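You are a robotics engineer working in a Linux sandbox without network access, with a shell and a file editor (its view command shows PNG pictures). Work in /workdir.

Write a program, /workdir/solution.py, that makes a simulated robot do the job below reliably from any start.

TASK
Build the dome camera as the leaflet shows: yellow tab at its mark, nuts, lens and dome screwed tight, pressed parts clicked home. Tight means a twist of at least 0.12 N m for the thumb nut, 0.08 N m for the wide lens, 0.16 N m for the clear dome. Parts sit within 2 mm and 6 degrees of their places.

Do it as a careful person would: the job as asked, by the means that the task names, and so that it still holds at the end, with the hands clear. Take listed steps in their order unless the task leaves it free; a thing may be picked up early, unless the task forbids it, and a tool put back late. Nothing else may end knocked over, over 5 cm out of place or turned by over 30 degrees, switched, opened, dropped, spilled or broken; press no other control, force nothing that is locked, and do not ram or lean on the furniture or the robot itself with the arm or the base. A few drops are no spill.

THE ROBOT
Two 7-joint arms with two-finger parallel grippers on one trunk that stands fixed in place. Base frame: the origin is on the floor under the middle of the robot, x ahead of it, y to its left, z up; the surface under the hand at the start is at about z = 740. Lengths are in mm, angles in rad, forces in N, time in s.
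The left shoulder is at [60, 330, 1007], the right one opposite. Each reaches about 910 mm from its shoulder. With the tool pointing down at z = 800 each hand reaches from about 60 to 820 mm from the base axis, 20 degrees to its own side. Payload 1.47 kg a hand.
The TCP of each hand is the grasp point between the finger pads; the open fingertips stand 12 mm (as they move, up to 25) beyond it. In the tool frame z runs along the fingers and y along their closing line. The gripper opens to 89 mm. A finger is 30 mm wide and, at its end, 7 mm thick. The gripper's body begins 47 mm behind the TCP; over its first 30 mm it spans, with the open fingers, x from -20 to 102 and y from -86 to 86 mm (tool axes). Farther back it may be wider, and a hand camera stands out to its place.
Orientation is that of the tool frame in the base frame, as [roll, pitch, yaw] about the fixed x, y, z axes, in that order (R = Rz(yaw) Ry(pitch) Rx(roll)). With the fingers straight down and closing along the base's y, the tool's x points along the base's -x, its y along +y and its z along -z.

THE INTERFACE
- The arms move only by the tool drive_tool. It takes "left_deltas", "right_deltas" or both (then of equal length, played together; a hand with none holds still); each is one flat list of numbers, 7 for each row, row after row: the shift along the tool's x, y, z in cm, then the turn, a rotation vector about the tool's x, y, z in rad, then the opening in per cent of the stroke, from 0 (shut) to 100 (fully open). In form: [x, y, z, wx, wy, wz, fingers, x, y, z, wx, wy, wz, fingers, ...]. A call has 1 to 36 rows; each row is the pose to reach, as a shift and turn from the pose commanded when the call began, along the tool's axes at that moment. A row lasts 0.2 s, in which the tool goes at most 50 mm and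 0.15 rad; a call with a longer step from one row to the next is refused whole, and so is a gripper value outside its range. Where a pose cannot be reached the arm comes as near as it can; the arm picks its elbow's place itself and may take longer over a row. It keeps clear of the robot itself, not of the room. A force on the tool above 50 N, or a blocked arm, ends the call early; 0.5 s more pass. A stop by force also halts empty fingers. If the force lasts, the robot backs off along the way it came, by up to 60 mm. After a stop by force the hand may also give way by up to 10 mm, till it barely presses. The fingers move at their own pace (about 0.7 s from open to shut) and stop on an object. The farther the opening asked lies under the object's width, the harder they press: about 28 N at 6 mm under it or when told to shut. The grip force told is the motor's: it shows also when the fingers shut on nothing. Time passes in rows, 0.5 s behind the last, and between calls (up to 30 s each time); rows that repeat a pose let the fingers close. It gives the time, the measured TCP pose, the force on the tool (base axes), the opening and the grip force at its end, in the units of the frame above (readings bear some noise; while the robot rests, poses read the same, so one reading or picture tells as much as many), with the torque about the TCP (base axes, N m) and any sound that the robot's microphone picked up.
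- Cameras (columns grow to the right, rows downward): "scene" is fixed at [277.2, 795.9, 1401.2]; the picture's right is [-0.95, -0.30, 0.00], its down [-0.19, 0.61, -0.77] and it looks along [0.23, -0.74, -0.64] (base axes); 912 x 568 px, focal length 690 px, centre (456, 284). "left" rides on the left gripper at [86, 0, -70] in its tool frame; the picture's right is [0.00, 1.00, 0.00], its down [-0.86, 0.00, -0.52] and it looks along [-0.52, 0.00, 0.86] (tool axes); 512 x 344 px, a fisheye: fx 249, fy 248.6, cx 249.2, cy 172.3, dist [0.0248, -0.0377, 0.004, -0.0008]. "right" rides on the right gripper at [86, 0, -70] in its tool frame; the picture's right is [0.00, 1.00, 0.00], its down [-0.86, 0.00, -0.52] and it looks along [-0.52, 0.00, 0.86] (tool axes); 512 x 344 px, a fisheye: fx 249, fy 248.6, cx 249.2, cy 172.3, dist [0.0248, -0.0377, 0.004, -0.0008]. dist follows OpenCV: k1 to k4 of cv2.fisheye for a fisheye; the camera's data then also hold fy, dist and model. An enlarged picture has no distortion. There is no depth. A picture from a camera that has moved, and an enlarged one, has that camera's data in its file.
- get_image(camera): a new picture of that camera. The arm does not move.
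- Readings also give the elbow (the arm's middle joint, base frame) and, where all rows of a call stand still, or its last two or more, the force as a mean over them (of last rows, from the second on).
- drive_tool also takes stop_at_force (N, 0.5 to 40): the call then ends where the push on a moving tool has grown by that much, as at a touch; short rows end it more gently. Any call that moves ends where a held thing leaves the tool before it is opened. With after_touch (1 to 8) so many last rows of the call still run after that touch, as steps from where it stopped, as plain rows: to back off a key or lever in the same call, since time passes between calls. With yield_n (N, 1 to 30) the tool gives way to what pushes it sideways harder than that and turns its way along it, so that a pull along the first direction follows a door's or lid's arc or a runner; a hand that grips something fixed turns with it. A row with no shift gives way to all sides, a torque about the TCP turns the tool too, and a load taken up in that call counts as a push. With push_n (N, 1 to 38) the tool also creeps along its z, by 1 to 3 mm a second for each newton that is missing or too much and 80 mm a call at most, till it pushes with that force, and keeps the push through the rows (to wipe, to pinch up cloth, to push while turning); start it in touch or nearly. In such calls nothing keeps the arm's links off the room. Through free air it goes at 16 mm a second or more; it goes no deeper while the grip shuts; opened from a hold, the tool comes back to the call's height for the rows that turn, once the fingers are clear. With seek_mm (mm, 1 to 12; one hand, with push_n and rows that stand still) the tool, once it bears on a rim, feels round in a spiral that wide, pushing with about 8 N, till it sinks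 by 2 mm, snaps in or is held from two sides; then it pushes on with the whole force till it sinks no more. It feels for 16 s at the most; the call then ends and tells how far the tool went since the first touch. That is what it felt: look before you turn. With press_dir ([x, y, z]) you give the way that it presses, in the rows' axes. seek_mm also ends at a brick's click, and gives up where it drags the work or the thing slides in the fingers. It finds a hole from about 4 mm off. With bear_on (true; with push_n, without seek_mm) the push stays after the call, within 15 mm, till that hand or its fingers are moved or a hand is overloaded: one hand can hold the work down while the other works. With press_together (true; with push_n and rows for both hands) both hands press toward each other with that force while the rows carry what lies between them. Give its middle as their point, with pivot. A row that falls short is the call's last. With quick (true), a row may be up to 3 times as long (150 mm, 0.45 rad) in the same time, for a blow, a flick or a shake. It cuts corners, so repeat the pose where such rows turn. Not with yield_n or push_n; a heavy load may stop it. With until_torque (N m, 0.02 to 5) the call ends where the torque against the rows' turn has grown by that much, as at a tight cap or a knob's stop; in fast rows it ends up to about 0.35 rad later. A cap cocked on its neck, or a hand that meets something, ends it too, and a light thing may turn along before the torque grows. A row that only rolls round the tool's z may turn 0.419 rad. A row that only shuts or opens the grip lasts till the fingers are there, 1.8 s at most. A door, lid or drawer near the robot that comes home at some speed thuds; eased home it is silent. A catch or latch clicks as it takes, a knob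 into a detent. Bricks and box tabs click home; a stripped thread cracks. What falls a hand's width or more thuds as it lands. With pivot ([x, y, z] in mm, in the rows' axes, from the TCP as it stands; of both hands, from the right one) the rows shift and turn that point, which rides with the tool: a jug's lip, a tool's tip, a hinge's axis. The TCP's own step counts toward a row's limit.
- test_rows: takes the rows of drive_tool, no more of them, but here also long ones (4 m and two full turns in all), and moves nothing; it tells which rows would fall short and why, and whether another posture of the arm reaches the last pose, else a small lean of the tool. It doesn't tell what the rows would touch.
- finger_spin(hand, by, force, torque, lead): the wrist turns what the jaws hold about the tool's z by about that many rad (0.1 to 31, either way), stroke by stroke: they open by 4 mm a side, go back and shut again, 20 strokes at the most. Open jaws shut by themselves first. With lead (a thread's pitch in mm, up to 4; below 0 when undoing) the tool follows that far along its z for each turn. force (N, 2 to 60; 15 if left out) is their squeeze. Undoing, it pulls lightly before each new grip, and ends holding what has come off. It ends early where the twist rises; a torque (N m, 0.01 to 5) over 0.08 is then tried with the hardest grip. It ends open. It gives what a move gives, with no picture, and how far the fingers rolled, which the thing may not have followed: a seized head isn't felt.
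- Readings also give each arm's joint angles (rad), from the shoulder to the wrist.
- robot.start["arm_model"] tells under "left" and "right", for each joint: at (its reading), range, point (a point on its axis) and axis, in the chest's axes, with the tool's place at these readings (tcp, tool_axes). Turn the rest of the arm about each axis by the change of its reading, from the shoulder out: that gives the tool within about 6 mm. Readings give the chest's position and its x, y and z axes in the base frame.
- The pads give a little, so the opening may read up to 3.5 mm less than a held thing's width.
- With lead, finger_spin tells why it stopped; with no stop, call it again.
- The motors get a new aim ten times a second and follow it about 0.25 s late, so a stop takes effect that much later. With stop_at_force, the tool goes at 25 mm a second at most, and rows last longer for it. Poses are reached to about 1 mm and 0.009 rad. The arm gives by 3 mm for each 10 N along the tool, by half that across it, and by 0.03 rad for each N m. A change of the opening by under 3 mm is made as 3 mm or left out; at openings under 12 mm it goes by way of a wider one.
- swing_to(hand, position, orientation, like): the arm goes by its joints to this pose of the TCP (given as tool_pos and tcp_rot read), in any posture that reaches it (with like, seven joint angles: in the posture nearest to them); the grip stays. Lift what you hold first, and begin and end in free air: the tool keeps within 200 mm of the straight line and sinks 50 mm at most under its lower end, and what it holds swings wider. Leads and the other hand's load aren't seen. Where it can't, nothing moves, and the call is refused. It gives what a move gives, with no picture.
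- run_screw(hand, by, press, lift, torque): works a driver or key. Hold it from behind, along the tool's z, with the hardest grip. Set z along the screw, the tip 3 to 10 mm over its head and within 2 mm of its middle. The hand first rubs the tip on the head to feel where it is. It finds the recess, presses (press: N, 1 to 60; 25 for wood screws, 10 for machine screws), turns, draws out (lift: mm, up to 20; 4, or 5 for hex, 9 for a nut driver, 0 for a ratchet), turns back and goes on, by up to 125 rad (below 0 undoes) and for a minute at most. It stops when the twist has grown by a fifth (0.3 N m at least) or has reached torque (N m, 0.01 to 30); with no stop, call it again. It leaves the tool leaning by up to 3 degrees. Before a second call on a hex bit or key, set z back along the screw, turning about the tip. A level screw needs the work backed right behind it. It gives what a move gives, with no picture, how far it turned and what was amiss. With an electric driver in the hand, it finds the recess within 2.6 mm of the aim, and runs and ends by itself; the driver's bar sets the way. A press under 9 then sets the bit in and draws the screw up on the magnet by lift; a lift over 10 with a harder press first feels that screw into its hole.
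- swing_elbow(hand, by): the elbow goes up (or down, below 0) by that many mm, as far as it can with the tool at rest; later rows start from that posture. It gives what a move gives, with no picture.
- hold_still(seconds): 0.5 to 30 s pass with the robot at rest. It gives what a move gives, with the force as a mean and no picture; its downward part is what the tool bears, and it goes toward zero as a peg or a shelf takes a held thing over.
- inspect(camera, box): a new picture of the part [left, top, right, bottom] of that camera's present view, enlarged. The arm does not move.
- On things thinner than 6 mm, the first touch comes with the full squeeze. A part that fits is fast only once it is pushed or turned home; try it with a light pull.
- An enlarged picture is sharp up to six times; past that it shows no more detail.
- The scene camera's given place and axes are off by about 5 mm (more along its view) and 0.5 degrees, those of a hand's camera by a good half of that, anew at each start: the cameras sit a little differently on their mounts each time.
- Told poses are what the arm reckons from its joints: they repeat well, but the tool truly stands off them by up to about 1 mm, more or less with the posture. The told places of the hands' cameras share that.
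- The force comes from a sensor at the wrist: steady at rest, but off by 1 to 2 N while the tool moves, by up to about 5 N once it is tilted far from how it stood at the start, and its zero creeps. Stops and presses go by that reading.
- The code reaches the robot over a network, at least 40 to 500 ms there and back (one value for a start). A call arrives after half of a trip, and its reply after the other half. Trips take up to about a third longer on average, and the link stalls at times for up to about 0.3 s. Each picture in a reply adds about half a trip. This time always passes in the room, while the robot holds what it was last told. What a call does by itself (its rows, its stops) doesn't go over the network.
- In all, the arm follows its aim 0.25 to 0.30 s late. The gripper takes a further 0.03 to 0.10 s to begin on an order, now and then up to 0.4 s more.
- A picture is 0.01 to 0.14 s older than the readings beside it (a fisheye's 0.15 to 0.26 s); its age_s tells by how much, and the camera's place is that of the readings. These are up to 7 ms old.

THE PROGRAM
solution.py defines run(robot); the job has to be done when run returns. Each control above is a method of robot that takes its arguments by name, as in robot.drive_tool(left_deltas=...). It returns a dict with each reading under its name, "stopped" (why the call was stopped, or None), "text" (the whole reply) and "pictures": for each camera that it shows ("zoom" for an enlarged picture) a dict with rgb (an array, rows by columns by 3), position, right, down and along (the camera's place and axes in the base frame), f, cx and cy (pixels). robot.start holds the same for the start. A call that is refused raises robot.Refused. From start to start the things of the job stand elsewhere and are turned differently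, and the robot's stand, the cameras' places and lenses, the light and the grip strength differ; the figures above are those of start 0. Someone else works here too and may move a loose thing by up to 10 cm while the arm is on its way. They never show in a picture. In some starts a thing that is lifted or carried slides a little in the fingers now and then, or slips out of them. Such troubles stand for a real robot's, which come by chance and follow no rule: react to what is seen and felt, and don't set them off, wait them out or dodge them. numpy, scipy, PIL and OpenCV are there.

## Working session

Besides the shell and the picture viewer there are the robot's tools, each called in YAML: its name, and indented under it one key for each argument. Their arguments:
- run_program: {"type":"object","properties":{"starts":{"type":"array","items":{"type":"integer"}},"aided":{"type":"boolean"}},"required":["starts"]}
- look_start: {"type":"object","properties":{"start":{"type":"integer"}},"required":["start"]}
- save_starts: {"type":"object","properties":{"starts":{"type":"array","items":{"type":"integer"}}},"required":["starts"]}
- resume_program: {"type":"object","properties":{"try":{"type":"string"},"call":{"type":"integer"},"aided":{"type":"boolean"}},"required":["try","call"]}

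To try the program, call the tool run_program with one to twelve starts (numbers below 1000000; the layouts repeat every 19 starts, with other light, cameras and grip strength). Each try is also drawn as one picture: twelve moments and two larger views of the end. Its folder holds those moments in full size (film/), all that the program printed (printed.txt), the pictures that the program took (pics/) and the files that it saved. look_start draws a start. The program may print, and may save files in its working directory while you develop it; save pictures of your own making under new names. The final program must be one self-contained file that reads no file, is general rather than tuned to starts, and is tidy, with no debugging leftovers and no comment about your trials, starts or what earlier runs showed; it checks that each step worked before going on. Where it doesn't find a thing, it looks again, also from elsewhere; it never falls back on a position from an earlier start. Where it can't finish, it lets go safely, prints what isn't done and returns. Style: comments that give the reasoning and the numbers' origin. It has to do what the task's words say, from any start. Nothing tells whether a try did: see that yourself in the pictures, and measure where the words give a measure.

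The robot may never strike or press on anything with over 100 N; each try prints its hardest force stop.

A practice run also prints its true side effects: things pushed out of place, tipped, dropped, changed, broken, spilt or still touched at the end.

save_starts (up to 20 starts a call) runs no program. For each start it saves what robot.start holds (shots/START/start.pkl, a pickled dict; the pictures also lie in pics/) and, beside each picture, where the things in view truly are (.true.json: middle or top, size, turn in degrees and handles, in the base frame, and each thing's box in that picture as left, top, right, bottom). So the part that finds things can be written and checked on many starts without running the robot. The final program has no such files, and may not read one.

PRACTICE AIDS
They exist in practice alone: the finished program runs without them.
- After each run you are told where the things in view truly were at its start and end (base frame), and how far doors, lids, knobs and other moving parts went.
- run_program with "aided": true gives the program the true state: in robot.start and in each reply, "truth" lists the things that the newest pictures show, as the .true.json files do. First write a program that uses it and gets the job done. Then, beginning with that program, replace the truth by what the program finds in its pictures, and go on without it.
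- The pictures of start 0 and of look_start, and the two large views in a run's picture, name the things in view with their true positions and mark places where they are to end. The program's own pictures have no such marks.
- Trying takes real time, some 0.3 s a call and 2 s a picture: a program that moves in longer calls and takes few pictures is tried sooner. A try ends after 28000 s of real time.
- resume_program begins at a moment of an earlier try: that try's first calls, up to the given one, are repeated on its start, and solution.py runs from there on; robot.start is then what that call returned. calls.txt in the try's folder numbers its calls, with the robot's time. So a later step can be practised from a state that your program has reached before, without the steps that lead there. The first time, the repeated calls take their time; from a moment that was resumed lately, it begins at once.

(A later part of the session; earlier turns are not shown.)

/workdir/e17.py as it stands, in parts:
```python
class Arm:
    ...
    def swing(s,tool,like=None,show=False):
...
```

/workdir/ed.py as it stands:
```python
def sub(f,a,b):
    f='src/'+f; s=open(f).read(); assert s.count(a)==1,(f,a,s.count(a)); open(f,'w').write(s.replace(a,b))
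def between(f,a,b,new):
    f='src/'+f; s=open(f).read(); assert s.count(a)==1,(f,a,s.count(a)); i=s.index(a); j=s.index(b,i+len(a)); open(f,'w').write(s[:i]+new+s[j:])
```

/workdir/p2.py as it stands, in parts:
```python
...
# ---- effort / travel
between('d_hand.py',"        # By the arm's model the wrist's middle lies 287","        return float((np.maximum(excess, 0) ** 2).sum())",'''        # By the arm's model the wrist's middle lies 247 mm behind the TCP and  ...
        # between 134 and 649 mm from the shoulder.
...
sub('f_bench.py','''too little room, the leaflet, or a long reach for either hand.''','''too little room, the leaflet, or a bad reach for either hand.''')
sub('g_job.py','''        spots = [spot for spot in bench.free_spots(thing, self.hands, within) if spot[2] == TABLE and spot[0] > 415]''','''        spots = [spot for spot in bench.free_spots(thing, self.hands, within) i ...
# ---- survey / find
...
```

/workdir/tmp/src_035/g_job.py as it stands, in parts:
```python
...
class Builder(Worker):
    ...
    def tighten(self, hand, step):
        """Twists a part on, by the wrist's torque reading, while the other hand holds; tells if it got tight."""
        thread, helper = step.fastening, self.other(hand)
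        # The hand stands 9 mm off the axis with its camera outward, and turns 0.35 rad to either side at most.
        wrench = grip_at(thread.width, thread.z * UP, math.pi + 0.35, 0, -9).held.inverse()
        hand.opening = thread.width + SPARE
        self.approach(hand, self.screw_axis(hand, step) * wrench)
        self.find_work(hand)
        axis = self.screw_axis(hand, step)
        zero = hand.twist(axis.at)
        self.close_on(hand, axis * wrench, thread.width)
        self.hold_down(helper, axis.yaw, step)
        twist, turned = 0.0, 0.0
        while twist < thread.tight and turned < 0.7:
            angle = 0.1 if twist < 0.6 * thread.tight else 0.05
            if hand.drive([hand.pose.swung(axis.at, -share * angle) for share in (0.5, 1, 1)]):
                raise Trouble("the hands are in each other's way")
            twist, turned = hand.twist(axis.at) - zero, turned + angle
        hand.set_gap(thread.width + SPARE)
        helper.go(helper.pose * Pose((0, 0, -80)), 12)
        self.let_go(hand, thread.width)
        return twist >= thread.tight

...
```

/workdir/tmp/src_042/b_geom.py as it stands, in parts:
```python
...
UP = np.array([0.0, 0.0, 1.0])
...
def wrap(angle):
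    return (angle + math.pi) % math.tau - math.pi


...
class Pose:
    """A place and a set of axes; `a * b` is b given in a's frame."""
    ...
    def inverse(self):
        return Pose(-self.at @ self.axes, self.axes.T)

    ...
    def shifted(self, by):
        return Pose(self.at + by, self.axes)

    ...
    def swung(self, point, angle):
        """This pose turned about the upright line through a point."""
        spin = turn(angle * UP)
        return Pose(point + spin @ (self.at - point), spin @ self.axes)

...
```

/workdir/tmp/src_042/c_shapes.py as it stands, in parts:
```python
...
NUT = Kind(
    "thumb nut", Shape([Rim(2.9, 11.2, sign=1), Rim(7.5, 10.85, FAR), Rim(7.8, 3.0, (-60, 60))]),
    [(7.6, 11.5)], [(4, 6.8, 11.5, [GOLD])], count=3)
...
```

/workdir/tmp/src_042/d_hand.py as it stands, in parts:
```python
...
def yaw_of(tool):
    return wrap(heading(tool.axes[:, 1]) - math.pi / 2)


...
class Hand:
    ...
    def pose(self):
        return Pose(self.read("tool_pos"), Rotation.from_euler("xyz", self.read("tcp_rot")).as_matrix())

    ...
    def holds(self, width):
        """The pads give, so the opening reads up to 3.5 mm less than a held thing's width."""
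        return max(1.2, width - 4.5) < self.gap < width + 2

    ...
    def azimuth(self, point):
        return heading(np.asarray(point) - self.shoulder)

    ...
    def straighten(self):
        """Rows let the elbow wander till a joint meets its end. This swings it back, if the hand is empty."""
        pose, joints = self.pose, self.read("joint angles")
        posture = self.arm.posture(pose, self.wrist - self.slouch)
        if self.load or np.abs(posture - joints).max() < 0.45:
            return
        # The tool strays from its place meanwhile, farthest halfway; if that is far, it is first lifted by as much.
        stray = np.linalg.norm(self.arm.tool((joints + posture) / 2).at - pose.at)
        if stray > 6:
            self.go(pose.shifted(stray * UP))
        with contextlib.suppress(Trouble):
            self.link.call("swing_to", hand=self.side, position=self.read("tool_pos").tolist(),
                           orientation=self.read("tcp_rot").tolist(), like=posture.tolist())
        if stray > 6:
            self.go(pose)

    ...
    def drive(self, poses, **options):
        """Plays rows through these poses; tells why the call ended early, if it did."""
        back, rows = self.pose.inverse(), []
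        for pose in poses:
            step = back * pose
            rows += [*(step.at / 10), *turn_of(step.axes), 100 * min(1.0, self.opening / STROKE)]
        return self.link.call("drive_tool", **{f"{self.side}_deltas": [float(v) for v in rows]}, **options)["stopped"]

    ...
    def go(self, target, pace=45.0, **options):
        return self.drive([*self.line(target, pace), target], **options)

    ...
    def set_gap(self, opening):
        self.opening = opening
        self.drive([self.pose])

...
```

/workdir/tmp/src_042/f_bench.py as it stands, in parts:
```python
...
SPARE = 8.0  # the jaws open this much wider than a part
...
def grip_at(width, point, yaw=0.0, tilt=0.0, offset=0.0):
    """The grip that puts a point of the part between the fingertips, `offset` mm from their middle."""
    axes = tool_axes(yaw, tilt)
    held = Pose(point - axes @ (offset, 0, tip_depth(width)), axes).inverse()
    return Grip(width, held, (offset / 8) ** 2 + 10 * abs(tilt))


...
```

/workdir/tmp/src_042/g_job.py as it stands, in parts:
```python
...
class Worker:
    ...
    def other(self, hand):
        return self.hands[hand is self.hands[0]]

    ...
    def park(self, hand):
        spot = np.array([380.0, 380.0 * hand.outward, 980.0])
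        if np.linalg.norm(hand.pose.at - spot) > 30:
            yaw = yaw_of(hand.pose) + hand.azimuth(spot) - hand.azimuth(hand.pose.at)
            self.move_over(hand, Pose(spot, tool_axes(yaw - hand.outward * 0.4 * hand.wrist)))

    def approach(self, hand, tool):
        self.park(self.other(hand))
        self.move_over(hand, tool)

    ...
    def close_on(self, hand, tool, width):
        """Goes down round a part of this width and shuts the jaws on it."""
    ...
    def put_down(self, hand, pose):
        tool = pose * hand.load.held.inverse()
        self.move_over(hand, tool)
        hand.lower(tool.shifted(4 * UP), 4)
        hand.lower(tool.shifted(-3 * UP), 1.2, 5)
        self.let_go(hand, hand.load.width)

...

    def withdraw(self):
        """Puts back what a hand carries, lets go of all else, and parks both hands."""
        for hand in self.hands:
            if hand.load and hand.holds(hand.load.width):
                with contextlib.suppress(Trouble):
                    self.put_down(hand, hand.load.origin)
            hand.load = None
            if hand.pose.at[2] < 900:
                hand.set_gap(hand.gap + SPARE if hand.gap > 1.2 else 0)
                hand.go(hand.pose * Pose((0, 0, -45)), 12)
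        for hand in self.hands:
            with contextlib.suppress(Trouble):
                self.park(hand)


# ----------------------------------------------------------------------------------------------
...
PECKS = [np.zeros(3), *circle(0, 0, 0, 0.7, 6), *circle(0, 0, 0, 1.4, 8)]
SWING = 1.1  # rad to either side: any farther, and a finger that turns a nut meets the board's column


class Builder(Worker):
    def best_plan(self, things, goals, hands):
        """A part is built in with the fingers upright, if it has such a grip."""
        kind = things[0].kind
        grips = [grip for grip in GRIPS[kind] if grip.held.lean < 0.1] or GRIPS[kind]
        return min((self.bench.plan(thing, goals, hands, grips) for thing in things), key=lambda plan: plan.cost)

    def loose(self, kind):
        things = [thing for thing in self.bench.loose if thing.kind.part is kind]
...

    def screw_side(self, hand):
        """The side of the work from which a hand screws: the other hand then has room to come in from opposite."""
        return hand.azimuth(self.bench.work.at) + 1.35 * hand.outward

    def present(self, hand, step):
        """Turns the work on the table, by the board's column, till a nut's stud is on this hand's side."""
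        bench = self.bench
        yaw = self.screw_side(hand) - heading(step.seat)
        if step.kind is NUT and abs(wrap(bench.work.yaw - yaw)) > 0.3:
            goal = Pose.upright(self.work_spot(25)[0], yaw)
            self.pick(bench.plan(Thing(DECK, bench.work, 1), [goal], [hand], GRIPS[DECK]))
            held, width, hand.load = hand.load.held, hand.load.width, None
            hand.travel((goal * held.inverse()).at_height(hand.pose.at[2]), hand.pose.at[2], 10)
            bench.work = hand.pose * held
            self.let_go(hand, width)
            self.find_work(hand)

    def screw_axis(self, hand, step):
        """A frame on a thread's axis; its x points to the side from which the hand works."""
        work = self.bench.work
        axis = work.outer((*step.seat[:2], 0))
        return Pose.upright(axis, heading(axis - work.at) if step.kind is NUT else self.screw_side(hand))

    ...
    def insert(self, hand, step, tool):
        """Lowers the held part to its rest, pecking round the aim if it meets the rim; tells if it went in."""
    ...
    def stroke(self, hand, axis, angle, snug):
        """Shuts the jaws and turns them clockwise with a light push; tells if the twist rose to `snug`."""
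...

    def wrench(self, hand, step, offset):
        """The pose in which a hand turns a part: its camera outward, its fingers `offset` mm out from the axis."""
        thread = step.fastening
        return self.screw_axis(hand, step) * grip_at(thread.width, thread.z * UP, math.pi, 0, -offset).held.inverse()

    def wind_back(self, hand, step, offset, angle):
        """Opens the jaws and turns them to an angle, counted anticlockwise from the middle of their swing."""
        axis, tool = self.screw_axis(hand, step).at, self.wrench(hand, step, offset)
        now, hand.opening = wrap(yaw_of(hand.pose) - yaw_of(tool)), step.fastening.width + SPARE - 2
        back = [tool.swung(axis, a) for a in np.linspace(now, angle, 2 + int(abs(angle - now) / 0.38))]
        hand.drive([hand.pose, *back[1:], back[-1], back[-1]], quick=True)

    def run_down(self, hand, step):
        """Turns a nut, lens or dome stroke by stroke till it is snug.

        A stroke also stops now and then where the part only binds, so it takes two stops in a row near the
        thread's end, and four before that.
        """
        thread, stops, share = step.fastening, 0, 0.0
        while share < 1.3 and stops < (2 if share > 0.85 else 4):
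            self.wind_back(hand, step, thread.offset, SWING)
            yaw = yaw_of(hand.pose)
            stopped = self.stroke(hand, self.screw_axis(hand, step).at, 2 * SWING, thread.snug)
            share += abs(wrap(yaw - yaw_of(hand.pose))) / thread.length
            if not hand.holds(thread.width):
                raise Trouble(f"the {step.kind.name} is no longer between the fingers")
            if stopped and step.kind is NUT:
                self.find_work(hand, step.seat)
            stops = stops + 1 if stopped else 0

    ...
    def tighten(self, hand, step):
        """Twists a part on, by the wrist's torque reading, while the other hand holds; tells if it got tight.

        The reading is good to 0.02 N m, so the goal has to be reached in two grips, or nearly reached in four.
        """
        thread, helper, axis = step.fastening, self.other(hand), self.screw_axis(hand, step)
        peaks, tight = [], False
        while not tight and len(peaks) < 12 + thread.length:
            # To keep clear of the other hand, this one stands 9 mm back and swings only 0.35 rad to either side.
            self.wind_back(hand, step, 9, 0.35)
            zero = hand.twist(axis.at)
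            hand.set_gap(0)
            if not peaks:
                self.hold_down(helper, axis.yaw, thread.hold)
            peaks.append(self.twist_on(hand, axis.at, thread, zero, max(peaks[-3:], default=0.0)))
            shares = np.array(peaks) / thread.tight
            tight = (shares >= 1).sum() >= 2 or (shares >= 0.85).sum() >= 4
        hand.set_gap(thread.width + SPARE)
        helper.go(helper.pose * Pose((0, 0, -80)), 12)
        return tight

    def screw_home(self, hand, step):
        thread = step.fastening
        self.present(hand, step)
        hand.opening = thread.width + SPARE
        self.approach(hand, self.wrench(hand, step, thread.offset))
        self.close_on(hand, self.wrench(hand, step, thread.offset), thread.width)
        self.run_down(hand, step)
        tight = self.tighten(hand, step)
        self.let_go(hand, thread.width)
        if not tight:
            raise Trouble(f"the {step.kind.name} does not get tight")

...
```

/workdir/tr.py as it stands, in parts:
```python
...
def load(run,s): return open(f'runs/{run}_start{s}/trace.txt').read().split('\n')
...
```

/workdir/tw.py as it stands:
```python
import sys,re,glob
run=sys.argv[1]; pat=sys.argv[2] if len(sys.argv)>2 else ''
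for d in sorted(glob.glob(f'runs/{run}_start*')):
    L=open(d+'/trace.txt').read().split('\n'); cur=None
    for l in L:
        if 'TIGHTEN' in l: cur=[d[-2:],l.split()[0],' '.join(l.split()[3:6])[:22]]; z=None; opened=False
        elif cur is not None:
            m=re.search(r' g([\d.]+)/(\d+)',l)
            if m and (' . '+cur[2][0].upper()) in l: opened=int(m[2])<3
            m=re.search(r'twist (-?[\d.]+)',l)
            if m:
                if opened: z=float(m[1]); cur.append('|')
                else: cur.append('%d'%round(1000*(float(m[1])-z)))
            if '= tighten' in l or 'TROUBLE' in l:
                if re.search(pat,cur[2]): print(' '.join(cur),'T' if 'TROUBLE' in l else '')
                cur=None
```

```bash
cd /workdir; cat lib.py; echo ------; cat t43.py; echo ------; cat xlog.py
```

```text
import glob, pickle, json
for _f in sorted(glob.glob('/workdir/src/[a-y]*.py')): exec(compile(open(_f).read(),_f,'exec'))
import tools as T
from tools import show, grid
from PIL import Image
def asview(p): return View(p,Pose(p['position'],T.axes(p)))
def draw(view,items,s=1.0,gamma=0.65):
    im=cv2.resize((255*(view.rgb/255.)**gamma).astype(np.uint8),None,fx=s,fy=s,interpolation=cv2.INTER_CUBIC)
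    cols=[(255,255,0),(0,255,255),(255,0,255),(0,255,0),(255,128,0),(255,255,255)]
    for it in items:
        m=outline(view,*it)
        for u,g in zip((m.pixels+0.5)*s-0.5,m.groups):
            cv2.circle(im,(int(u[0]*16),int(u[1]*16)),12,cols[g%6],-1,cv2.LINE_AA,4)
    return im
def resid(view,shape,pose,w=0.8):
    m=outline(view,shape,pose); sc=view.px_per_mm(pose.at)
    o,s=trace(view,m,w*sc)
    return ' '.join('%5.2f/%.2f'%(np.median(o[k])/sc,1.48*np.median(abs(o[k]-np.median(o[k])))/sc) if (k:=(m.groups==g)&(s>1.5)).sum()>3 else '     -    ' for g in range(len(shape.edges)))
def loadviews(run):
    out=[]
    for d in pickle.load(open(glob.glob('/workdir/runs/%s*/views.pkl'%run)[0],'rb')):
        tool=Pose(*d['tool'])
        v=View(dict(rgb=d['rgb'],f=d['f'],cx=d['c'][0],cy=d['c'][1]),Pose(*d['cam']),finger_boxes(tool,d['gap'],1.0)); v.tool=tool; v.gap=d['gap']; v.clock=d['clock']; v.tag=d.get('tag'); v.side=d['side']; out.append(v)
    return out
def aspic(v):
    A=v.camera.axes; return dict(rgb=v.rgb,f=v.f,cx=v.centre[0],cy=v.centre[1],position=v.camera.at,right=A[:,0],down=A[:,1],along=A[:,2])
np.set_printoptions(precision=2, suppress=True, linewidth=170)
def survey_data():
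    out={}
    for d in sorted(glob.glob('/workdir/runs/033_*')):
        out[int(d.split('start')[1])]=(loadviews(d.split('/')[-1]),pickle.load(open(d+'/truth.pkl','rb')))
    return out
_VC={}
def runviews(run,s):
    if (run,s) not in _VC: _VC[run,s]={(v:=json.loads(l))['n']:v for l in open(f'/workdir/runs/{run}_start{s}/views.jsonl')}
    return _VC[run,s]
def getview(run,s,n):
    d=runviews(run,s)[n]; D=f'/workdir/runs/{run}_start{s}'
    calls=[int(l.split()[0]) for l in open(D+'/calls.txt') if 'inspect' in l]
    ref=sum(1 for l in open(D+'/trace.txt') if 'REFUSED' in l and int(l.split()[0])<n)
    p=sorted(glob.glob(D+'/pics/*_zoom.png'),key=lambda f:int(f.split('/')[-1].split('_')[0]))[calls.index(n-ref)][:-4]
    j=json.load(open(p+'.json')); tool=Pose(d['tool'][0],np.array(d['tool'][1]))
    v=View(dict(rgb=np.array(Image.open(p+'.png').convert('RGB')),f=j['f'],cx=j['cx'],cy=j['cy']),Pose(d['cam'][0],np.array(d['cam'][1])),finger_boxes(tool,d['gap'],1.0))
    v.tool=tool; v.gap=d['gap']; v.truth=d['truth']; v.n=n; v.side=d['side']; return v
def truepose(v,name,near=None):
    c=[t for t in v.truth if t['name']==name and 'centre' in t]
    if not c: return None
    t=min(c,key=lambda t:apart(t['centre'],near)) if near is not None else c[0]
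    return Pose.upright((*t['centre'][:2],t['foot_top_z'][0]),math.radians(t['yaw']))
------
from lib import *
ims=[]
for s,n in ((56,1001),(58,852),(65,963),(66,859),(55,821),(62,981)):
    v=getview('043',s,n); tp=truepose(v,'light seal')
    f=settle([(v,SEAL.shape)],tp,(5,5,.4,1e-3,1e-3,1e-3))
    print(s,f.pose.at-tp.at,round(f.support,2),resid(v,SEAL.shape,f.pose))
    ims.append(cv2.resize(draw(v,[(SEAL.shape,f.pose)]),(480,480)))
Image.fromarray(np.concatenate([np.concatenate(ims[:3],1),np.concatenate(ims[3:],1)])).save('tmp/a.png')
------


# ---------------- development only: tracing ----------------
import time, pickle, os, traceback, json
np.set_printoptions(precision=2, suppress=True, linewidth=200)
_T=open('trace.txt','w',buffering=1); _S=dict(n=0,clock=0,depth=0,truth=[],link=None,fit=None,t0=time.time())
def log(*a): print('%4d %6.1f'%(_S['n'],_S['clock']),' '*_S['depth'],*a,file=_T)
_call0=Link.call
def _slouch(r,s):
    P=Pose(r[s+'_tool_pos'],Rotation.from_euler('xyz',r[s+'_tcp_rot']).as_matrix()); o=1 if s=='left' else -1
    return wrap(r[s+'_joint angles'][6]-o*(yaw_of(P)-heading(P.at-(60,330*o,0)))-math.pi)
def _call(self,name,**k):
    _S['n']+=1; _S['link']=self
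    before=self.reading
    try: r=_call0(self,name,**k)
    except Trouble as e: log('. REFUSED',name,str(e)[:200]); raise
    if 'clock' in r: _S['clock']=r['clock']
    if r.get('truth'): _S['truth']=r['truth']
    extra=' '.join(l for l in r['text'].split('\n') if not l.startswith(('left_','right_','chest','clock','left joints','right joints','stopped in','stops so','truth')))
    if name=='drive_tool':
        s='left' if 'left_deltas' in k else 'right'; o=' '.join('%s=%s'%(a[:5],b) for a,b in k.items() if not a.endswith('deltas') and a not in('press_dir','quick'))
        P=Pose(r[s+'_tool_pos'],Rotation.from_euler('xyz',r[s+'_tcp_rot']).as_matrix())
        log('.',s[0].upper(),len(k[s+'_deltas'])//7,P.at,'y%.2f l%.2f w%.2f s%.2f'%(yaw_of(P),P.lean,r[s+'_joint angles'][6],_slouch(r,s)),'g%.1f/%.0f'%(r[s+'_finger_gap'],r.get(s+'_gripper_force',0)),np.array(r[s+'_ft_force']),o or '',('STOP '+r['stopped'].split('; the comm')[0].replace('stopped in ','').replace('the force on the tool changed by as much as was asked','force').replace('the torque grew by the amount asked','torque').replace(' (%s hand)'%s,'')[:110]) if r['stopped'] else '',extra[:140])
    elif name=='swing_to': s=k['hand']; log('. SWING',s,np.array(before[s+'_joint angles']),'->',np.array(r[s+'_joint angles']),'want',np.array(k['like']),np.array(r[s+'_tool_pos'])-before[s+'_tool_pos'],r['stopped'] or '',extra[:100])
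    elif name=='swing_elbow': s=k['hand']; log('. ELBOW',s,'%.2f -> %.2f'%(_slouch(before,s),_slouch(r,s)),np.array(r[s+'_tool_pos'])-before[s+'_tool_pos'],r['stopped'] or '',extra[:100])
    elif 'heard' in extra: log('.',name,extra[-80:])
    return r
Link.call=_call
_view0=Hand.view; _V=open('views.jsonl','w',buffering=1)
def _view(self,box):
    v=_view0(self,box); v.n=_S['n']
    print(json.dumps(dict(n=v.n,side=self.side,gap=self.gap,cam=[v.camera.at.tolist(),v.camera.axes.tolist()],tool=[v.tool.at.tolist(),v.tool.axes.tolist()],truth=_S['truth'])),file=_V)
    return v
Hand.view=_view
_NAME={'base':'camera base','board':'round board','housing':'camera shell','base with its board':'camera base','base with its housing':'camera base'}
def _err(kind,p):
    c=[t for t in _S['truth'] if t['name']==_NAME.get(kind.name,kind.name) and 'centre' in t]
    if not c: return ''
    t=min(c,key=lambda t:apart(t['centre'],p.at))
    return 'true-fit %s yaw %.1f'%(np.r_[t['centre'][:2],t['foot_top_z'][0]]-p.at,math.degrees(wrap(math.radians(t['yaw'])-p.yaw)))
_settle0=settle
def settle(sights,pose,slack,*a,**k):
    f=_settle0(sights,pose,slack,*a,**k)
    if _S.get('kind'):
        kind=_S['kind'][-1]; pr=k.get('prior') or _S['exp'][-1]
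        log('FIT',kind.name,'view',getattr(sights[0][0],'n','?'),f.pose.at,'yaw %.1f lean %.3f sup %.2f n %d'%(math.degrees(f.pose.yaw),f.pose.lean,f.support,f.count),'moved',f.pose.at-pr.at,'%.1f'%math.degrees(wrap(f.pose.yaw-pr.yaw)),_err(kind,f.pose))
    return f
_S['kind']=[]; _S['exp']=[]
def _fmt(x):
    if isinstance(x,Hand): return x.side
    if isinstance(x,Step): return '%s@%s'%(x.kind.name,np.array(x.seat))
    if isinstance(x,Kind): return x.name
    if isinstance(x,Thing): return '%s%s'%(x.kind.name,x.pose.at.round())
    if isinstance(x,Plan): return 'Plan(%.1f %s %s y%.2f held%s lean%.2f -> %s)'%(x.cost,x.hand.side,_fmt(x.thing),x.start.yaw,x.grip.held.at,x.grip.held.lean,x.goal and (x.goal.at,round(x.goal.yaw,2)))
    if isinstance(x,Pose): return '%s y%.1f'%(x.at,math.degrees(x.yaw))
    if isinstance(x,Hold): return ''
    if isinstance(x,(float,np.floating)): return '%.3f'%x
    if isinstance(x,list): return '[%d]'%len(x)
    return str(x)
def _wrap(cls,name,ctx=None):
    f0=getattr(cls,name)
    def f(self,*a,**k):
        if not ctx or name=='find_fitted': log(name.upper(),*map(_fmt,a))
        if ctx: c=ctx(self,*a); _S['kind'].append(c[0]); _S['exp'].append(c[1])
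        _S['depth']+=1
        try: r=f0(self,*a,**k)
        except Trouble as e:
            if not hasattr(e,'logged'): log('TROUBLE',name,e); e.logged=True
            raise
        finally:
            _S['depth']-=1
            if ctx: _S['kind'].pop(); _S['exp'].pop()
        if r is not None and (not ctx or name=='find_fitted'): log('=',name,_fmt(r))
        return r
    setattr(cls,name,f)
for _n in 'survey pick put_down relay withdraw close_on'.split(): _wrap(Worker,_n)
for _n in 'stand_card present insert press_home true_up run_down hold_down tighten do'.split(): _wrap(Builder,_n)
_wrap(Worker,'find_work',lambda s,h,*a:(s.bench.stage,s.bench.work))
_wrap(Worker,'find_part',lambda s,h,t,p:(t.kind,p))
_wrap(Worker,'find_load',lambda s,h:(h.load.kind,h.pose*h.load.held))
_wrap(Builder,'find_fitted',lambda s,h,st:(st.kind,s.bench.work*Pose(st.seat)))
_wrap(Hand,'lower')
_tw0=Hand.twist
def _tw(self,p):
    r=_tw0(self,p); log('twist %.3f'%r); return r
Hand.twist=_tw
_mf0=mount_from_fingers
def mount_from_fingers(v):
    r=_mf0(v); log('CAL',r[0].at,'sup %.2f'%r[1]); return r
_learn0=Bench.learn
def _learn(self,views):
    m=_learn0(self,views)
    log('LEARN',len(views),'missing',[k.name for k in m],'work',self.work and (self.work.at,round(self.work.yaw,2)),'leaflet',[(l.pose.at[0].round(),round(l.pose.yaw,2)) for l in self.leaflet],'trays',len(self.trays))
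    log('  ',' '.join('%s%s%.2f'%(t.kind.name.split()[-1]+('(st)' if t.kind is CARD else ''),t.pose.at[:2].round(),t.score) for t in self.loose))
    return m
Bench.learn=_learn
_run0=run
def run(robot):
    try: _run0(robot)
    except Exception as e: log(traceback.format_exc()); print('CRASH',repr(e))
    finally: log('END real %.0f cpu %.0f'%(time.time()-_S['t0'],time.process_time()))
```

```bash
cd /workdir; cat e19.py; echo -----; cat t30.py; echo ----; cat mock.py | head -120; ls runs | tail -30; df -h . | tail -1
```

```text
def _tru(name,near):
    c=[t for t in _S['truth'] if t['name']==name and 'centre' in t]
    return min(c,key=lambda t:apart(t['centre'],near)) if c else None
def lay(b):
    bench=b.bench
    for k,kind in enumerate((SLEEVE,NUT,CAPSULE,MICROPHONE,MODULE,NUT)):
        try:
            thing=b.loose(kind)[0]
            spots=bench.free_spots(thing,b.hands); spot=next((s for s in spots if s[0]>470 and s[2]==(TABLE if k%2 else TRAY_FLOOR)),spots[0])
            hand=min(b.hands,key=lambda h:apart(h.shoulder,thing.pose.at)); yaw=hand.azimuth(spot)+math.pi
            plan=bench.plan(thing,[Pose.upright(spot,y) for y in TURNS],[hand],[g for g in GRIPS[kind] if g.held.lean<0.1])
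            b.pick(plan); w=hand.load.width
            b.move_over(hand,Pose(spot,tool_axes(yaw)))
            axes=tool_axes(yaw,-1.1); tool=Pose(spot+24*UP-25*axes[:,2],axes)
            hand.go(tool.shifted(50*UP)); hand.lower(tool,5); b.let_go(hand,w)
            at=spot
            for i,dy in enumerate((0,0,1.6,-1.6,2.9)):
                y=yaw+dy*hand.outward
                hand.opening=60
                b.move_over(hand,Pose(at*(1,1,0)+(850 if i==0 else 827)*UP+25*level(y),tool_axes(y)))
                v=hand.look(at+5*UP,70 if i==0 else 26)
                t=_tru(_NAME.get(kind.name,kind.name),at); log('LAID',kind.name,v.n,t)
                if t: at=np.array([*t['centre'][:2],at[2]])
            bench.loose.append(Thing(HOUSING if 0 else LENS,Pose(at),1))
        except Trouble as e:
            log('TROUBLE',e); b.withdraw()
    b.survey()
def drops(b):
    bench=b.bench; rng=np.random.default_rng(int(os.getcwd()[-2:]))
    for thing in sorted(bench.loose,key=lambda t:t.kind.radius):
        kind=thing.kind
        if kind in (SEAL,FLAT_CARD,HOUSING,BOARD): continue
        try:
            plan=bench.plan(thing,[Pose.upright((520,0,800),y) for y in TURNS],b.hands,GRIPS[kind]); hand=plan.hand
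            b.pick(plan); w=hand.load.width
            start=hand.pose; end=start.shifted(unit((bench.work.at-start.at)*(1,1,0))*min(170,apart(start.at,bench.work.at)-85)); z=max(b.safe_height(hand,start,end),start.at[2]+40)
            poses=[*hand.line(start.at_height(z),14),*hand.line(end.at_height(z),24,start.at_height(z))]
            k=rng.integers(4,max(5,len(poses)-1)); back=start.inverse(); rows=[]
            for i,p in enumerate(poses):
                s=back*p; rows+=[*(s.at/10),*turn_of(s.axes),0 if i<k-2 else 100*(w+10)/STROKE]
            b.link.call('drive_tool',**{hand.side+'_deltas':[float(x) for x in rows]}); hand.load=None; hand.opening=w+10
            at=poses[min(k,len(poses)-1)].at
            b.move_over(hand,Pose(at*(1,1,0)+860*UP,hand.pose.axes))
            v=hand.look(at*(1,1,0)+745*UP,90); t=_tru(_NAME.get(kind.name,kind.name),at); log('DROPPED',kind.name,v.n,t)
            if t: bench.loose.append(Thing(kind,Pose((*t['centre'][:2],748)),1))
        except Trouble as e:
            log('TROUBLE',e); b.withdraw()
    b.survey()
def run(robot):
    b=Builder(robot)
    try:
        b.survey()
        (lay if os.getcwd()[-2:] in ('20','22') else drops)(b)
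    except Exception as e: log(traceback.format_exc()); print('CRASH',repr(e))
    log('END')
-----
from lib import *
import sys
run,s=sys.argv[1],int(sys.argv[2]); ns=[int(a) for a in sys.argv[3:]]
ims=[]
for n in ns:
    v=getview(run,s,n); im=(255*(v.rgb/255.)**0.8).astype(np.uint8); ims.append(cv2.resize(im,(560,int(560*im.shape[0]/im.shape[1]))))
h=max(i.shape[0] for i in ims); ims=[np.pad(i,((0,h-i.shape[0]),(0,0),(0,0))) for i in ims]
Image.fromarray(np.concatenate(ims,1)).save('tmp/a.png')
----
import sys,os,pickle,glob
os.makedirs('tmp/mock',exist_ok=True)
src=''.join(open(f).read() for f in sorted(glob.glob('src/[a-y]*.py')))
maps=pickle.load(open('tmp/maps.pkl','rb'))
exec(compile(src,'src','exec'))
def slide_onto(v,s,p,r): return p
def turn_onto(v,s,p,r): return p
def best_of(v,s,p): return p[0] if len(p)==4 else p[2] if len(p) not in (1,11) else p[len(p)//2]
def settle(s,p,*a,**k): return Fit(p,1,50)
def mount_from_fingers(v): return Pose(MOUNT.at,MOUNT.axes),1
class Palette:
    def __init__(s,v): pass
    def turned(s,k,p): return p
    def merits(s,k,p): return np.zeros(len(p))
def learn(self,views):
    m=maps[START]; K=POSTURES+[BASE]
    self.trays=[Box(Pose(*p),l,h) for p,l,h in m['trays']]; self.leaflet=[Box(Pose(*p),l,h) for p,l,h in m['leaf']]; self.table=m['table']
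    if not self.work:
        T=[Thing(K[i],Pose(*p),1) for i,p in zip(m['things'],m['poses'])]
        self.loose=[t for t in T if t.kind is not BASE]; self.work=[t.pose for t in T if t.kind is BASE][0]
    return []
Bench.learn=learn
Hand.straighten=lambda s:None
Hand.holds=lambda s,w: True
_low=Hand.lower
def low(self,t,pace,enough=1.5,back=UP):
    if enough>4: t=t.shifted(3*UP)
    _low(self,t,pace,enough,back); return 3.0 if enough>4 else 0.0
_pr=Hand.press
def pr(self,h,s):
    _pr(self,h,s); return True
Hand.press=pr
ST=pickle.load(open(sorted(glob.glob('shots/*/start.pkl'))[0],'rb'))
Hand.lower=low
TW=[0]
def tw(s,p): TW[0]+=0.05; return TW[0]
Hand.twist=tw
class Robot:
    class Refused(Exception): pass
    def __init__(s):
        s.P={'left':Pose((373,273,1084),DOWN),'right':Pose((446,-122,1048),DOWN)}; s.g={'left':88.7,'right':88.7}; s.t=0; s.n=0; s.pics=0; s.strokes=0
        s.start=s.reply(); s.start['arm_model']=ST['arm_model']; s.start['chest position']=ST['chest position']; s.start['pictures']={k:dict(f=249,fy=249,cx=249,cy=172,dist=[0,0,0,0]) for k in s.P}
    def w(s,k):
        o=1 if k=='left' else -1; p=s.P[k]
        return wrap((yaw_of(p)-heading(p.at-(60,330*o,0)))*o-3.14)
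    def reply(s,stopped=None):
        r=dict(text='',stopped=stopped,clock=round(s.t,1))
        for k,p in s.P.items():
            r.update({k+'_tool_pos':list(p.at),k+'_tcp_rot':list(Rotation.from_matrix(p.axes).as_euler('xyz')),k+'_finger_gap':s.g[k],k+'_ft_force':[0,0,0],k+'_torque':[0,0,0],k+'_joint angles':[0]*6+[s.w(k)]})
        return r
    def drive_tool(s,**k):
        side='left' if 'left_deltas' in k else 'right'; R=np.array(k[side+'_deltas']).reshape(-1,7); m=3 if k.get('quick') else 1
        assert len(R)<=36,len(R)
        P0=s.P[side]; last=P0; w=s.w(side)
        for r in R:
            P=P0*Pose(r[:3]*10,turn(r[3:6])); d=last.inverse()*P
            assert np.linalg.norm(d.at)<=50*m and np.linalg.norm(turn_of(d.axes))<=0.15*m,(d.at,turn_of(d.axes)); last=P
            s.P[side]=P
            if abs(s.w(side)-w)>3 or abs(s.w(side))>3.05: s.wr=getattr(s,'wr',0)+1; log('WRIST',w,s.w(side))
            sh=np.array([60,330*(1 if side=='left' else -1),1007.]); out=level(heading(P.at-sh)); al=P.axes[:,2]; W=P.at-247*al-76*unit(out-(out@al)*al)-sh
            if np.linalg.norm(W)>640 or W@out<110: s.far=getattr(s,'far',[])+['%d:%s%.0f/%.0f'%(_S['n'],side[0],np.linalg.norm(W),W@out)]; log('REACH',P.at,al,np.linalg.norm(W),W@out)
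            w=s.w(side); s.t+=max(0.2,np.linalg.norm(d.at)/25 if 'stop_at_force' in k else 0)
        s.g[side]=R[-1,6]*STROKE/100; s.t+=0.8; s.n+=1
        if 'until_torque' in k:
            s.strokes+=1
            if s.strokes%15 in (0,14,13,12): return s.reply('torque')
        return s.reply()
    def swing_to(s,**k): return s.reply()
    def inspect(s,camera,box):
        A=(s.P[camera]*MOUNT).axes; s.t+=0.6; s.pics+=1
        return dict(text='',pictures=dict(zoom=dict(rgb=np.zeros((9,9,3),np.uint8),f=500,cx=4,cy=4,right=A[:,0],down=A[:,1],along=A[:,2])))
os.chdir('tmp/mock')
exec(compile(open('/workdir/xlog.py').read(),'xlog','exec'))
for START in [int(a) for a in sys.argv[1:]] or maps:
    _T=open('trace%d.txt'%START,'w',buffering=1)
    r=Robot(); t=time.process_time(); run(r)
    L=open('trace%d.txt'%START).read().split('\n')
    import re as _re
    picks=[_re.search(r'Plan\(([\d.]+) (\w+) ([a-z ]+)',l).groups() for l in L if 'PICK' in l]
    print(START,'t %.0f calls %d pics %d cpu %.0f wr %d'%(r.t,r.n,r.pics,time.process_time()-t,getattr(r,'wr',0)),' '.join('%s%s:%.0f'%(h[0].upper(),n.split()[-1][:4],float(c)) for c,h,n in picks)); print('   reach',list({f.split(':')[0]:f for f in getattr(r,'far',[])}.values()))
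037_start0
038_start47
038_start48
038_start49
038_start50
038_start51
038_start52
038_start53
038_start54
039_start51
040_start51
041_start51
042_start20
042_start21
042_start22
042_start29
042_start30
042_start31
043_start55
043_start56
043_start58
043_start59
043_start60
043_start61
043_start62
043_start63
043_start64
043_start65
043_start66
043_start67
/dev/vda        252G  5.0G   77G   7% /
```

```bash
cd /workdir; cat > tmp/p1.py <<'EOF'
import sys; sys.path.insert(0,'.')
from ed import *
sub('d_hand.py','''        stray = np.linalg.norm(self.arm.tool((joints + posture) / 2).at - pose.at)
        if stray > 6:
            self.go(pose.shifted(stray * UP))
''','''        stray = np.linalg.norm(self.arm.tool((joints + posture) / 2).at - pose.at)
        if stray > 30 and pose.lean > 0.3:
            # A leaning hand is near the other one; its swing waits till it is parked.
            return
        if stray > 6:
            self.go(pose.shifted(stray * UP))
''')
between('g_job.py','    def withdraw(self):','\n\n# -----','''    def withdraw(self):
        """Puts back what a hand carries, lets go of all else, and parks both hands: a leaning one first."""
        hands = sorted(self.hands, key=lambda hand: -hand.pose.lean)
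        for hand in hands:
            if hand.load and hand.holds(hand.load.width):
                with contextlib.suppress(Trouble):
                    self.put_down(hand, hand.load.origin)
            hand.load = None
            if hand.pose.at[2] < 900:
                hand.set_gap(hand.gap + SPARE if hand.gap > 1.2 else 0)
                hand.go(hand.pose * Pose((0, 0, -80 if hand.pose.lean > 0.3 else -45)), 12)
        for hand in hands:
            with contextlib.suppress(Trouble):
                self.park(hand)
''')
between('g_job.py','    def screw_side(self, hand):','    def present','''    def screw_side(self, hand, side=SIDE):
        return hand.azimuth(self.bench.work.at) + side * hand.outward

''')
sub('g_job.py','''SWING = 1.1  # rad to either side: any farther, and a finger that turns a nut meets the board's column
''','''SWING = 1.1  # rad to either side: any farther, and a finger that turns a nut meets the board's column
# From which side of the work a hand screws, in rad outward from straight ahead; the other hand holds from opposite.
# Where that one leans far, it has to lean across its own arm, or its wrist would lock.
SIDE, FAR_SIDE = 1.35, 2.1
''')
sub('g_job.py','''    def screw_axis(self, hand, step):''','''    def screw_axis(self, hand, step, side=SIDE):''')
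sub('g_job.py','''if step.kind is NUT else self.screw_side(hand))''','''if step.kind is NUT else self.screw_side(hand, side))''')
between('g_job.py','    def wrench(self, hand, step, offset):','    def run_down','''    def wind_back(self, hand, thread, axis, offset, angle):
        """Opens the jaws and turns them to an angle, counted anticlockwise from the middle of their swing."""
        tool = wrench(thread, axis, offset)
        now, hand.opening = wrap(yaw_of(hand.pose) - yaw_of(tool)), thread.width + SPARE - 2
        back = [tool.swung(axis.at, a) for a in np.linspace(now, angle, 2 + int(abs(angle - now) / 0.38))]
        hand.drive([hand.pose, *back[1:], back[-1], back[-1]], quick=True)

''')
sub('g_job.py','''class Builder(Worker):''','''def wrench(thread, axis, offset):
    """The pose in which a hand turns a part: its camera outward, its fingers `offset` mm out from the axis."""
    return axis * grip_at(thread.width, thread.z * UP, math.pi, 0, -offset).held.inverse()


class Builder(Worker):''')
sub('g_job.py','''            self.wind_back(hand, step, thread.offset, SWING)
            yaw = yaw_of(hand.pose)
            stopped = self.stroke(hand, self.screw_axis(hand, step).at, 2 * SWING, thread.snug)
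''','''            axis = self.screw_axis(hand, step)
            self.wind_back(hand, thread, axis, thread.offset, SWING)
            yaw = yaw_of(hand.pose)
            stopped = self.stroke(hand, axis.at, 2 * SWING, thread.snug)
''')
sub('g_job.py','self.other(hand), self.screw_axis(hand, step)','self.other(hand), self.screw_axis(hand, step, FAR_SIDE)')
sub('g_job.py','self.wind_back(hand, step, 9, 0.35)','self.wind_back(hand, thread, axis, 9, 0.35)')
sub('g_job.py','''        self.approach(hand, self.wrench(hand, step, thread.offset))
        self.close_on(hand, self.wrench(hand, step, thread.offset), thread.width)
''','''        tool = wrench(thread, self.screw_axis(hand, step), thread.offset)
        self.approach(hand, tool)
        self.close_on(hand, tool, thread.width)
''')
EOF
python3 tmp/p1.py; cat tr.py; cat t42.py; grep -n "finds no hold" runs/043_start65/trace.txt
```

```text
import sys,re
def load(run,s): return open(f'runs/{run}_start{s}/trace.txt').read().split('\n')
def short(l):
    l=re.sub(r'\s+',' ',l).replace('[ ','[').replace(' ]',']').replace('base with its board','deck').replace('base with its housing','shell').replace('out of reach, approached as far as the arm can','OOR').replace('array(','').replace('np.float64','')
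    return l.strip()
if __name__=='__main__':
    run,s=sys.argv[1:3]; L=load(run,s); a=sys.argv[3]
    if a.isdigit():
        b=int(sys.argv[4]); pat=sys.argv[5] if len(sys.argv)>5 else None
        for l in L:
            m=re.match(r' *(\d+) ',l)
            if m and int(a)<=int(m[1])<=b and not re.search(r'LOWER|= lower',l) and not (pat and re.search(pat,l)): print(short(l)[:230])
    else:
        n=int(sys.argv[4]); k=int(sys.argv[5]) if len(sys.argv)>5 else 1
        idx=[i for i,l in enumerate(L) if re.search(a,l)]
        for i in idx[:k]:
            for l in L[max(0,i-n):i+1]: print(short(l)[:250])
            print('--')
import sys,re,glob
run=sys.argv[1]
for d in sorted(glob.glob(f'runs/{run}_start*')):
    L=open(d+'/trace.txt').read().split('\n')
    for i,l in enumerate(L):
        if 'HOLD_DOWN' in l:
            t=[x for x in L[max(0,i-6):i] if 'TIGHTEN' in x][0].split('TIGHTEN')[1].split('@')[0]
            out=[d[-2:],l.split()[0],t[:12].strip(),l.split()[-1]]
            side=l.split()[3][0].upper()
            for x in L[i+1:i+20]:
                m=re.search(r'\. ([LR]) (\d+) \[(.*?)\] y(\S+) l(\S+) w(\S+) s(\S+)',x)
                if 'SWING' in x: out.append('SWING')
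                elif m and m[1]==side: out.append('%s:s%s'%(m[2],m[7])+('!' if 'reach' in x else ''))
                if 'LOWER' in x: break
            j=next(k for k in range(i,len(L)) if '= tighten' in L[k] or 'TROUBLE' in L[k])
            out.append('||')
            for x in L[j-1:j+40]:
                m=re.search(r'\. ([LR]) (\d+) \[(.*?)\] y(\S+) l(\S+) w(\S+) s(\S+)',x)
                if 'SWING '+l.split()[3] in x: out.append('SWING')
                elif m and m[1]==side: out.append('%s:z%d:s%s'%(m[2],float(m[3].split()[2]),m[7])+('!' if 'reach' in x else ''))
                if 'FIT ' in x: break
            print(' '.join(out))
1655:1111 2418.9     TROUBLE hold_down the holding hand finds no hold
```

```bash
cd /workdir; python3 tr.py 043 65 1088 1116 | cut -c1-200; python3 tw.py 043 | grep -i dome | cut -c1-220
```

```text
1088 2359.5 . R 9 [572.8 46. 804.7] y1.32 l0.00 w2.22 s-0.24 g59.2/28 [0.5 -0.2 1.2] until=0.075
1089 2362.5 . R 9 [572.8 45.6 805.8] y-2.75 l0.00 w0.21 s-0.03 g65.1/0 [-0.2 -0.5 0.5]
1090 2366.3 . R 9 [572.9 45.9 805.5] y1.33 l0.01 w2.21 s-0.23 g58.3/28 [1.1 -2.8 3.] until=0.075
1091 2369.3 . R 9 [571.6 48. 805.3] y-2.76 l0.00 w0.22 s-0.04 g65.7/0 [0. -1.2 0.7]
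1092 2373.8 . R 9 [572.9 47. 805.] y1.33 l0.01 w2.21 s-0.24 g58.9/28 [-2.1 -1.6 3.7] until=0.075
1093 2376.8 . R 9 [574.2 45.6 804.2] y-2.76 l0.00 w0.20 s-0.05 g64.8/0 [-0.1 -1. 0.3]
1094 2380.9 . R 9 [573.2 43.1 804.4] y1.31 l0.01 w2.23 s-0.23 g58.9/28 [2. -2.5 0.9] until=0.075
1095 2383.8 . R 9 [571.4 49. 805.3] y-2.75 l0.00 w0.20 s-0.04 g65.1/0 [0.5 -1.7 0.5]
1096 2386.5 . R 9 [574.4 50. 806.4] y2.27 l0.00 w1.35 s-0.16 g58.3/28 [-1.7 -0.9 1.9] until=0.075 STOP row 6: torque
1097 2389.0 . R 7 [574.8 44.8 805.7] y-2.76 l0.01 w0.21 s-0.04 g65.7/1 [0.8 -3. 0.2]
1098 2391.1 . R 9 [572.1 48.1 807.] y-3.11 l0.01 w0.54 s-0.06 g58.3/27 [-0.7 -1.4 1.4] until=0.075 STOP row 4: torque
1098 2391.1 TIGHTEN right clear dome@[0 0 37]
1099 2393.2 . R 5 [582.4 44.1 805.5] y2.78 l0.01 w0.88 s-0.10 g65.7/1 [1.1 1.5 1.]
1099 2393.2 twist 0.037
1100 2395.1 . R 1 [582.4 43.5 806.6] y2.77 l0.01 w0.89 s-0.10 g58.0/27 [2.9 0.1 2.2]
1100 2395.1 HOLD_DOWN left -0.717
1101 2398.3 . L 11 [379.8 379.8 980.7] y-2.29 l0.79 w0.18 s-0.52 g0.0/22 [0. -0.2 0.9]
1102 2399.6 . L 2 [379.5 379.6 988.5] y-2.29 l0.79 w0.20 s-0.50 g0.0/23 [0.2 -0.2 0.7]
1103 2401.6 . SWING left [0.01 -0.9 -0.54 2.85 0.4 0.8 0.2] -> [-0.58 -0.75 -0.03 2.79 0.87 1.07 -0.17] want [-0.56 -0.75 -0.03 2.81 0.88 1.04 -0.19] [0.2 0.5 0.1]
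1104 2403.0 . L 2 [379.9 379. 980.3] y-2.29 l0.78 w-0.19 s-0.88 g0.0/22 [-0.1 -0.1 0.6]
1105 2406.1 . L 11 [486.6 121.6 852.1] y-2.29 l0.79 w-0.97 s-2.27 g0.0/23 [0.1 -0.2 0.8]
1106 2408.2 . L 5 [485.7 122.7 995.9] y-2.29 l0.79 w0.25 s-1.05 g0.0/23 [0.1 -0.3 0.5]
1107 2410.5 . SWING left [-0.14 -0.41 0.59 2.56 1.29 0.39 0.25] -> [0.92 -0.41 -0.46 2.67 0.4 0.08 0.89] want [0.16 0.2 0.01 2.69 -0.74 -0.59 1.81] [-0.3 0.2 -0.3]
1108 2412.5 . L 5 [487.3 121.2 852.5] y-2.29 l0.80 w0.63 s-0.67 g0.0/23 [0.2 -0.1 0.7]
1109 2414.5 . L 5 [524. 88.5 804.1] y-2.28 l0.79 w0.55 s-0.79 g0.0/23 [0.1 -0.2 0.8]
1110 2416.0 . L 3 [528.4 85.2 799.7] y-2.28 l0.79 w0.54 s-0.81 g0.0/23 [0. -0.2 1.] stop_=6
1111 2418.9 . L 10 [529.1 84.9 789.4] y-2.29 l0.79 w0.52 s-0.81 g0.0/23 [0. -0.1 0.8] stop_=4
1111 2418.9 TROUBLE hold_down the holding hand finds no hold
1111 2418.9 WITHDRAW
1112 2420.1 . L 1 [529.1 84.9 789.5] y-2.29 l0.79 w0.52 s-0.81 g0.0/23 [-0.1 -0.1 0.9]
1113 2422.0 . L 5 [505. 105.7 820.3] y-2.29 l0.79 w0.60 s-0.72 g0.0/23 [0.3 -0.1 0.7]
1114 2423.3 . R 1 [582. 42.6 805.3] y2.77 l0.01 w0.88 s-0.11 g66.3/0 [0. -1. 0.3]
1115 2425.2 . R 5 [581.9 43.2 850.4] y2.77 l0.01 w0.89 s-0.09 g66.3/0 [0.3 -1. 0.6]
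1116 2427.5 . L 7 [504.3 104.8 1056.5] y-2.29 l0.79 w1.04 s-0.28 g0.0/23 [0.1 0. 0.6]
55 972 right clear dome@[ | 219 264 | 257 
56 1153 right clear dome@[ | 234 | 250 
58 1132 right clear dome@[ | 203 237 | 267 
59 970 right clear dome@[ | 240 | 263 
61 1392 right clear dome@[ | 225 387 | 487 
62 1193 right clear dome@[ | 210 249 | 248 
63 1022 right clear dome@[ | 190 227 240 | 495 
64 1073 right clear dome@[ | 181 222 229 368 | 497 
65 1098 right clear dome@[ | T
65 1198 left clear dome@[ | 258 | 239 
66 997 right clear dome@[ | 267 | 378 
67 1048 right clear dome@[ | 205 235 | 398 
```

```bash
cd /workdir; python3 tr.py 043 56 "do not get round" 12 | cut -c1-220; python3 tr.py 043 64 "do not get round" 12 | cut -c1-220; for s in 55 56 58 59 60 61 62 63 64 65 66 67; do echo $s $(grep -h "TROUBLE" runs/043_start$s/trace.txt | sed 's/ \+/ /g' | cut -d' ' -f2,5- | cut -c1-60 | tr '\n' '|' | cut -c1-600); done
```

```text
824 1678.6 FIT night module view 824 [579.49 -14.3 780.08] yaw 91.6 lean 0.005 sup 0.75 n 273 moved [0.62 -0.17 -1.01] 0.9 true-fit [0.51 -0.7 0.92] yaw 0.4
824 1678.6 = find_fitted [-0.23 -0.45 -1.12] y0.9
824 1678.6 DO infrared ring@[0 0 45] 3
824 1678.6 PICK Plan(0.0 left infrared ring[376. -59. 739.] y-2.62 held[0. 0. 34.77] lean0.00 -> ([579.04, -14.08, 786.2]), -2.34))
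825 1684.7 . L 8 [375.7 -59.4 827.2] y-2.62 l0.01 w1.30 s-0.11 g34.0/0 [0. -0.3 0.7]
826 1684.7 FIT infrared ring view 826 [376.23 -57.79 739.73] yaw -150.0 lean 0.000 sup 0.92 n 260 moved [0.28 1.32 0.44] 0.0 true-fit [-0.23 -0.21 0.27] yaw 20.0
826 1684.7 CLOSE_ON left [376.23 -57.79 774.5] y30.0 25.600
827 1686.4 . L 2 [376.3 -58. 826.7] y-2.62 l0.00 w1.30 s-0.11 g34.0/0 [0. -0.4 0.8]
827 1686.4 LOWER [376.23 -57.79 774.5] y30.0 5
828 1689.6 . L 12 [376.2 -57.9 774.1] y-2.62 l0.00 w1.24 s-0.18 g34.0/0 [-0.1 -0.3 0.7] stop_=4
828 1689.6 = lower -0.399
829 1690.9 . L 1 [376.3 -57.9 774.2] y-2.62 l0.00 w1.24 s-0.18 g0.0/23 [0. -0.3 0.6]
829 1690.9 TROUBLE close_on the fingers do not get round the part
--
171 334.2 PICK Plan(1.0 left thumb nut[434. 282. 748.] y-1.57 held[-8. 0. 27.88] lean0.00 -> ([547.21, 29.06, 761.67]), -1.95))
172 341.0 . L 23 [464.5 188.7 826.4] y3.11 l0.00 w0.29 s-0.02 g22.9/0 [-0.5 0. -0.2]
173 344.9 . L 16 [433.8 289.7 826.9] y-1.57 l0.00 w1.69 s0.02 g22.9/0 [-0.4 0.1 -0.3]
174 344.9 FIT thumb nut view 174 [433.18 281.51 747.95] yaw -90.0 lean 0.000 sup 0.98 n 135 moved [-0.35 -0.2 0.13] -0.0 true-fit [-0.18 -0.51 0.05] yaw -135.0
174 344.9 CLOSE_ON left [433.18 289.51 775.83] y90.0 15
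175 346.6 . L 2 [433.1 288.9 827.] y-1.57 l0.01 w1.71 s0.03 g22.9/0 [-0.8 -0.2 -0.5]
175 346.6 LOWER [433.18 289.51 775.83] y90.0 5
176 349.7 . L 12 [433.6 290.2 776.1] y-1.57 l0.00 w1.64 s-0.04 g22.9/0 [-0.3 -0.2 -0.1] stop_=4
176 349.7 = lower 0.269
177 351.0 . L 3 [432.7 288.6 776.] y-1.57 l0.00 w1.64 s-0.04 g22.9/0 [-0.5 0. -0.4]
178 352.4 . L 3 [433.2 290.1 775.8] y-1.56 l0.01 w1.66 s-0.03 g22.9/0 [-0.5 0. -0.3]
179 353.5 . L 1 [433.2 290.1 775.8] y-1.56 l0.01 w1.66 s-0.03 g0.0/23 [-0.6 0.1 -0.3]
179 353.5 TROUBLE close_on the fingers do not get round the part
--
55
56 154 find_load the board has slid in the fingers|829 close_on the fingers do not get round the part|
58 858 find_load the light seal has slid in the fingers|962 do the right hand was stopped on its way: stopped in row|
59
60 718 do the right hand was stopped on its way: stopped in row|837 press_home the infrared ring does not go home|905 press_home the infrared ring does not go home|980 press_home the infrared ring does not go home|1975.4 the infrared ring does not go home|2101.5 the infrared ring does not go home|2317.1 the holding hand finds no hold|2538.1 the holding hand finds no hold|2987.2 the wide lens does not get tight|3100.7 the housing does not go in|3360.1 the housing does not go home|3447.8 the housing stands too high to be pressed|
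61 582 pick the right hand does not reach its place|649 close_on the fingers do not get round the part|713 close_on the fingers do not get round the part|775 close_on the fingers do not get round the part|836 close_on the fingers do not get round the part|899 close_on the fingers do not get round the part|2506.4 the light seal has slid in the fingers|
62 986 find_load the light seal has slid in the fingers|
63
64 179 close_on the fingers do not get round the part|
65 149 find_load the board has slid in the fingers|2418.9 the holding hand finds no hold|
66
67 566 put_down the right hand was stopped on its way: stopped |
```

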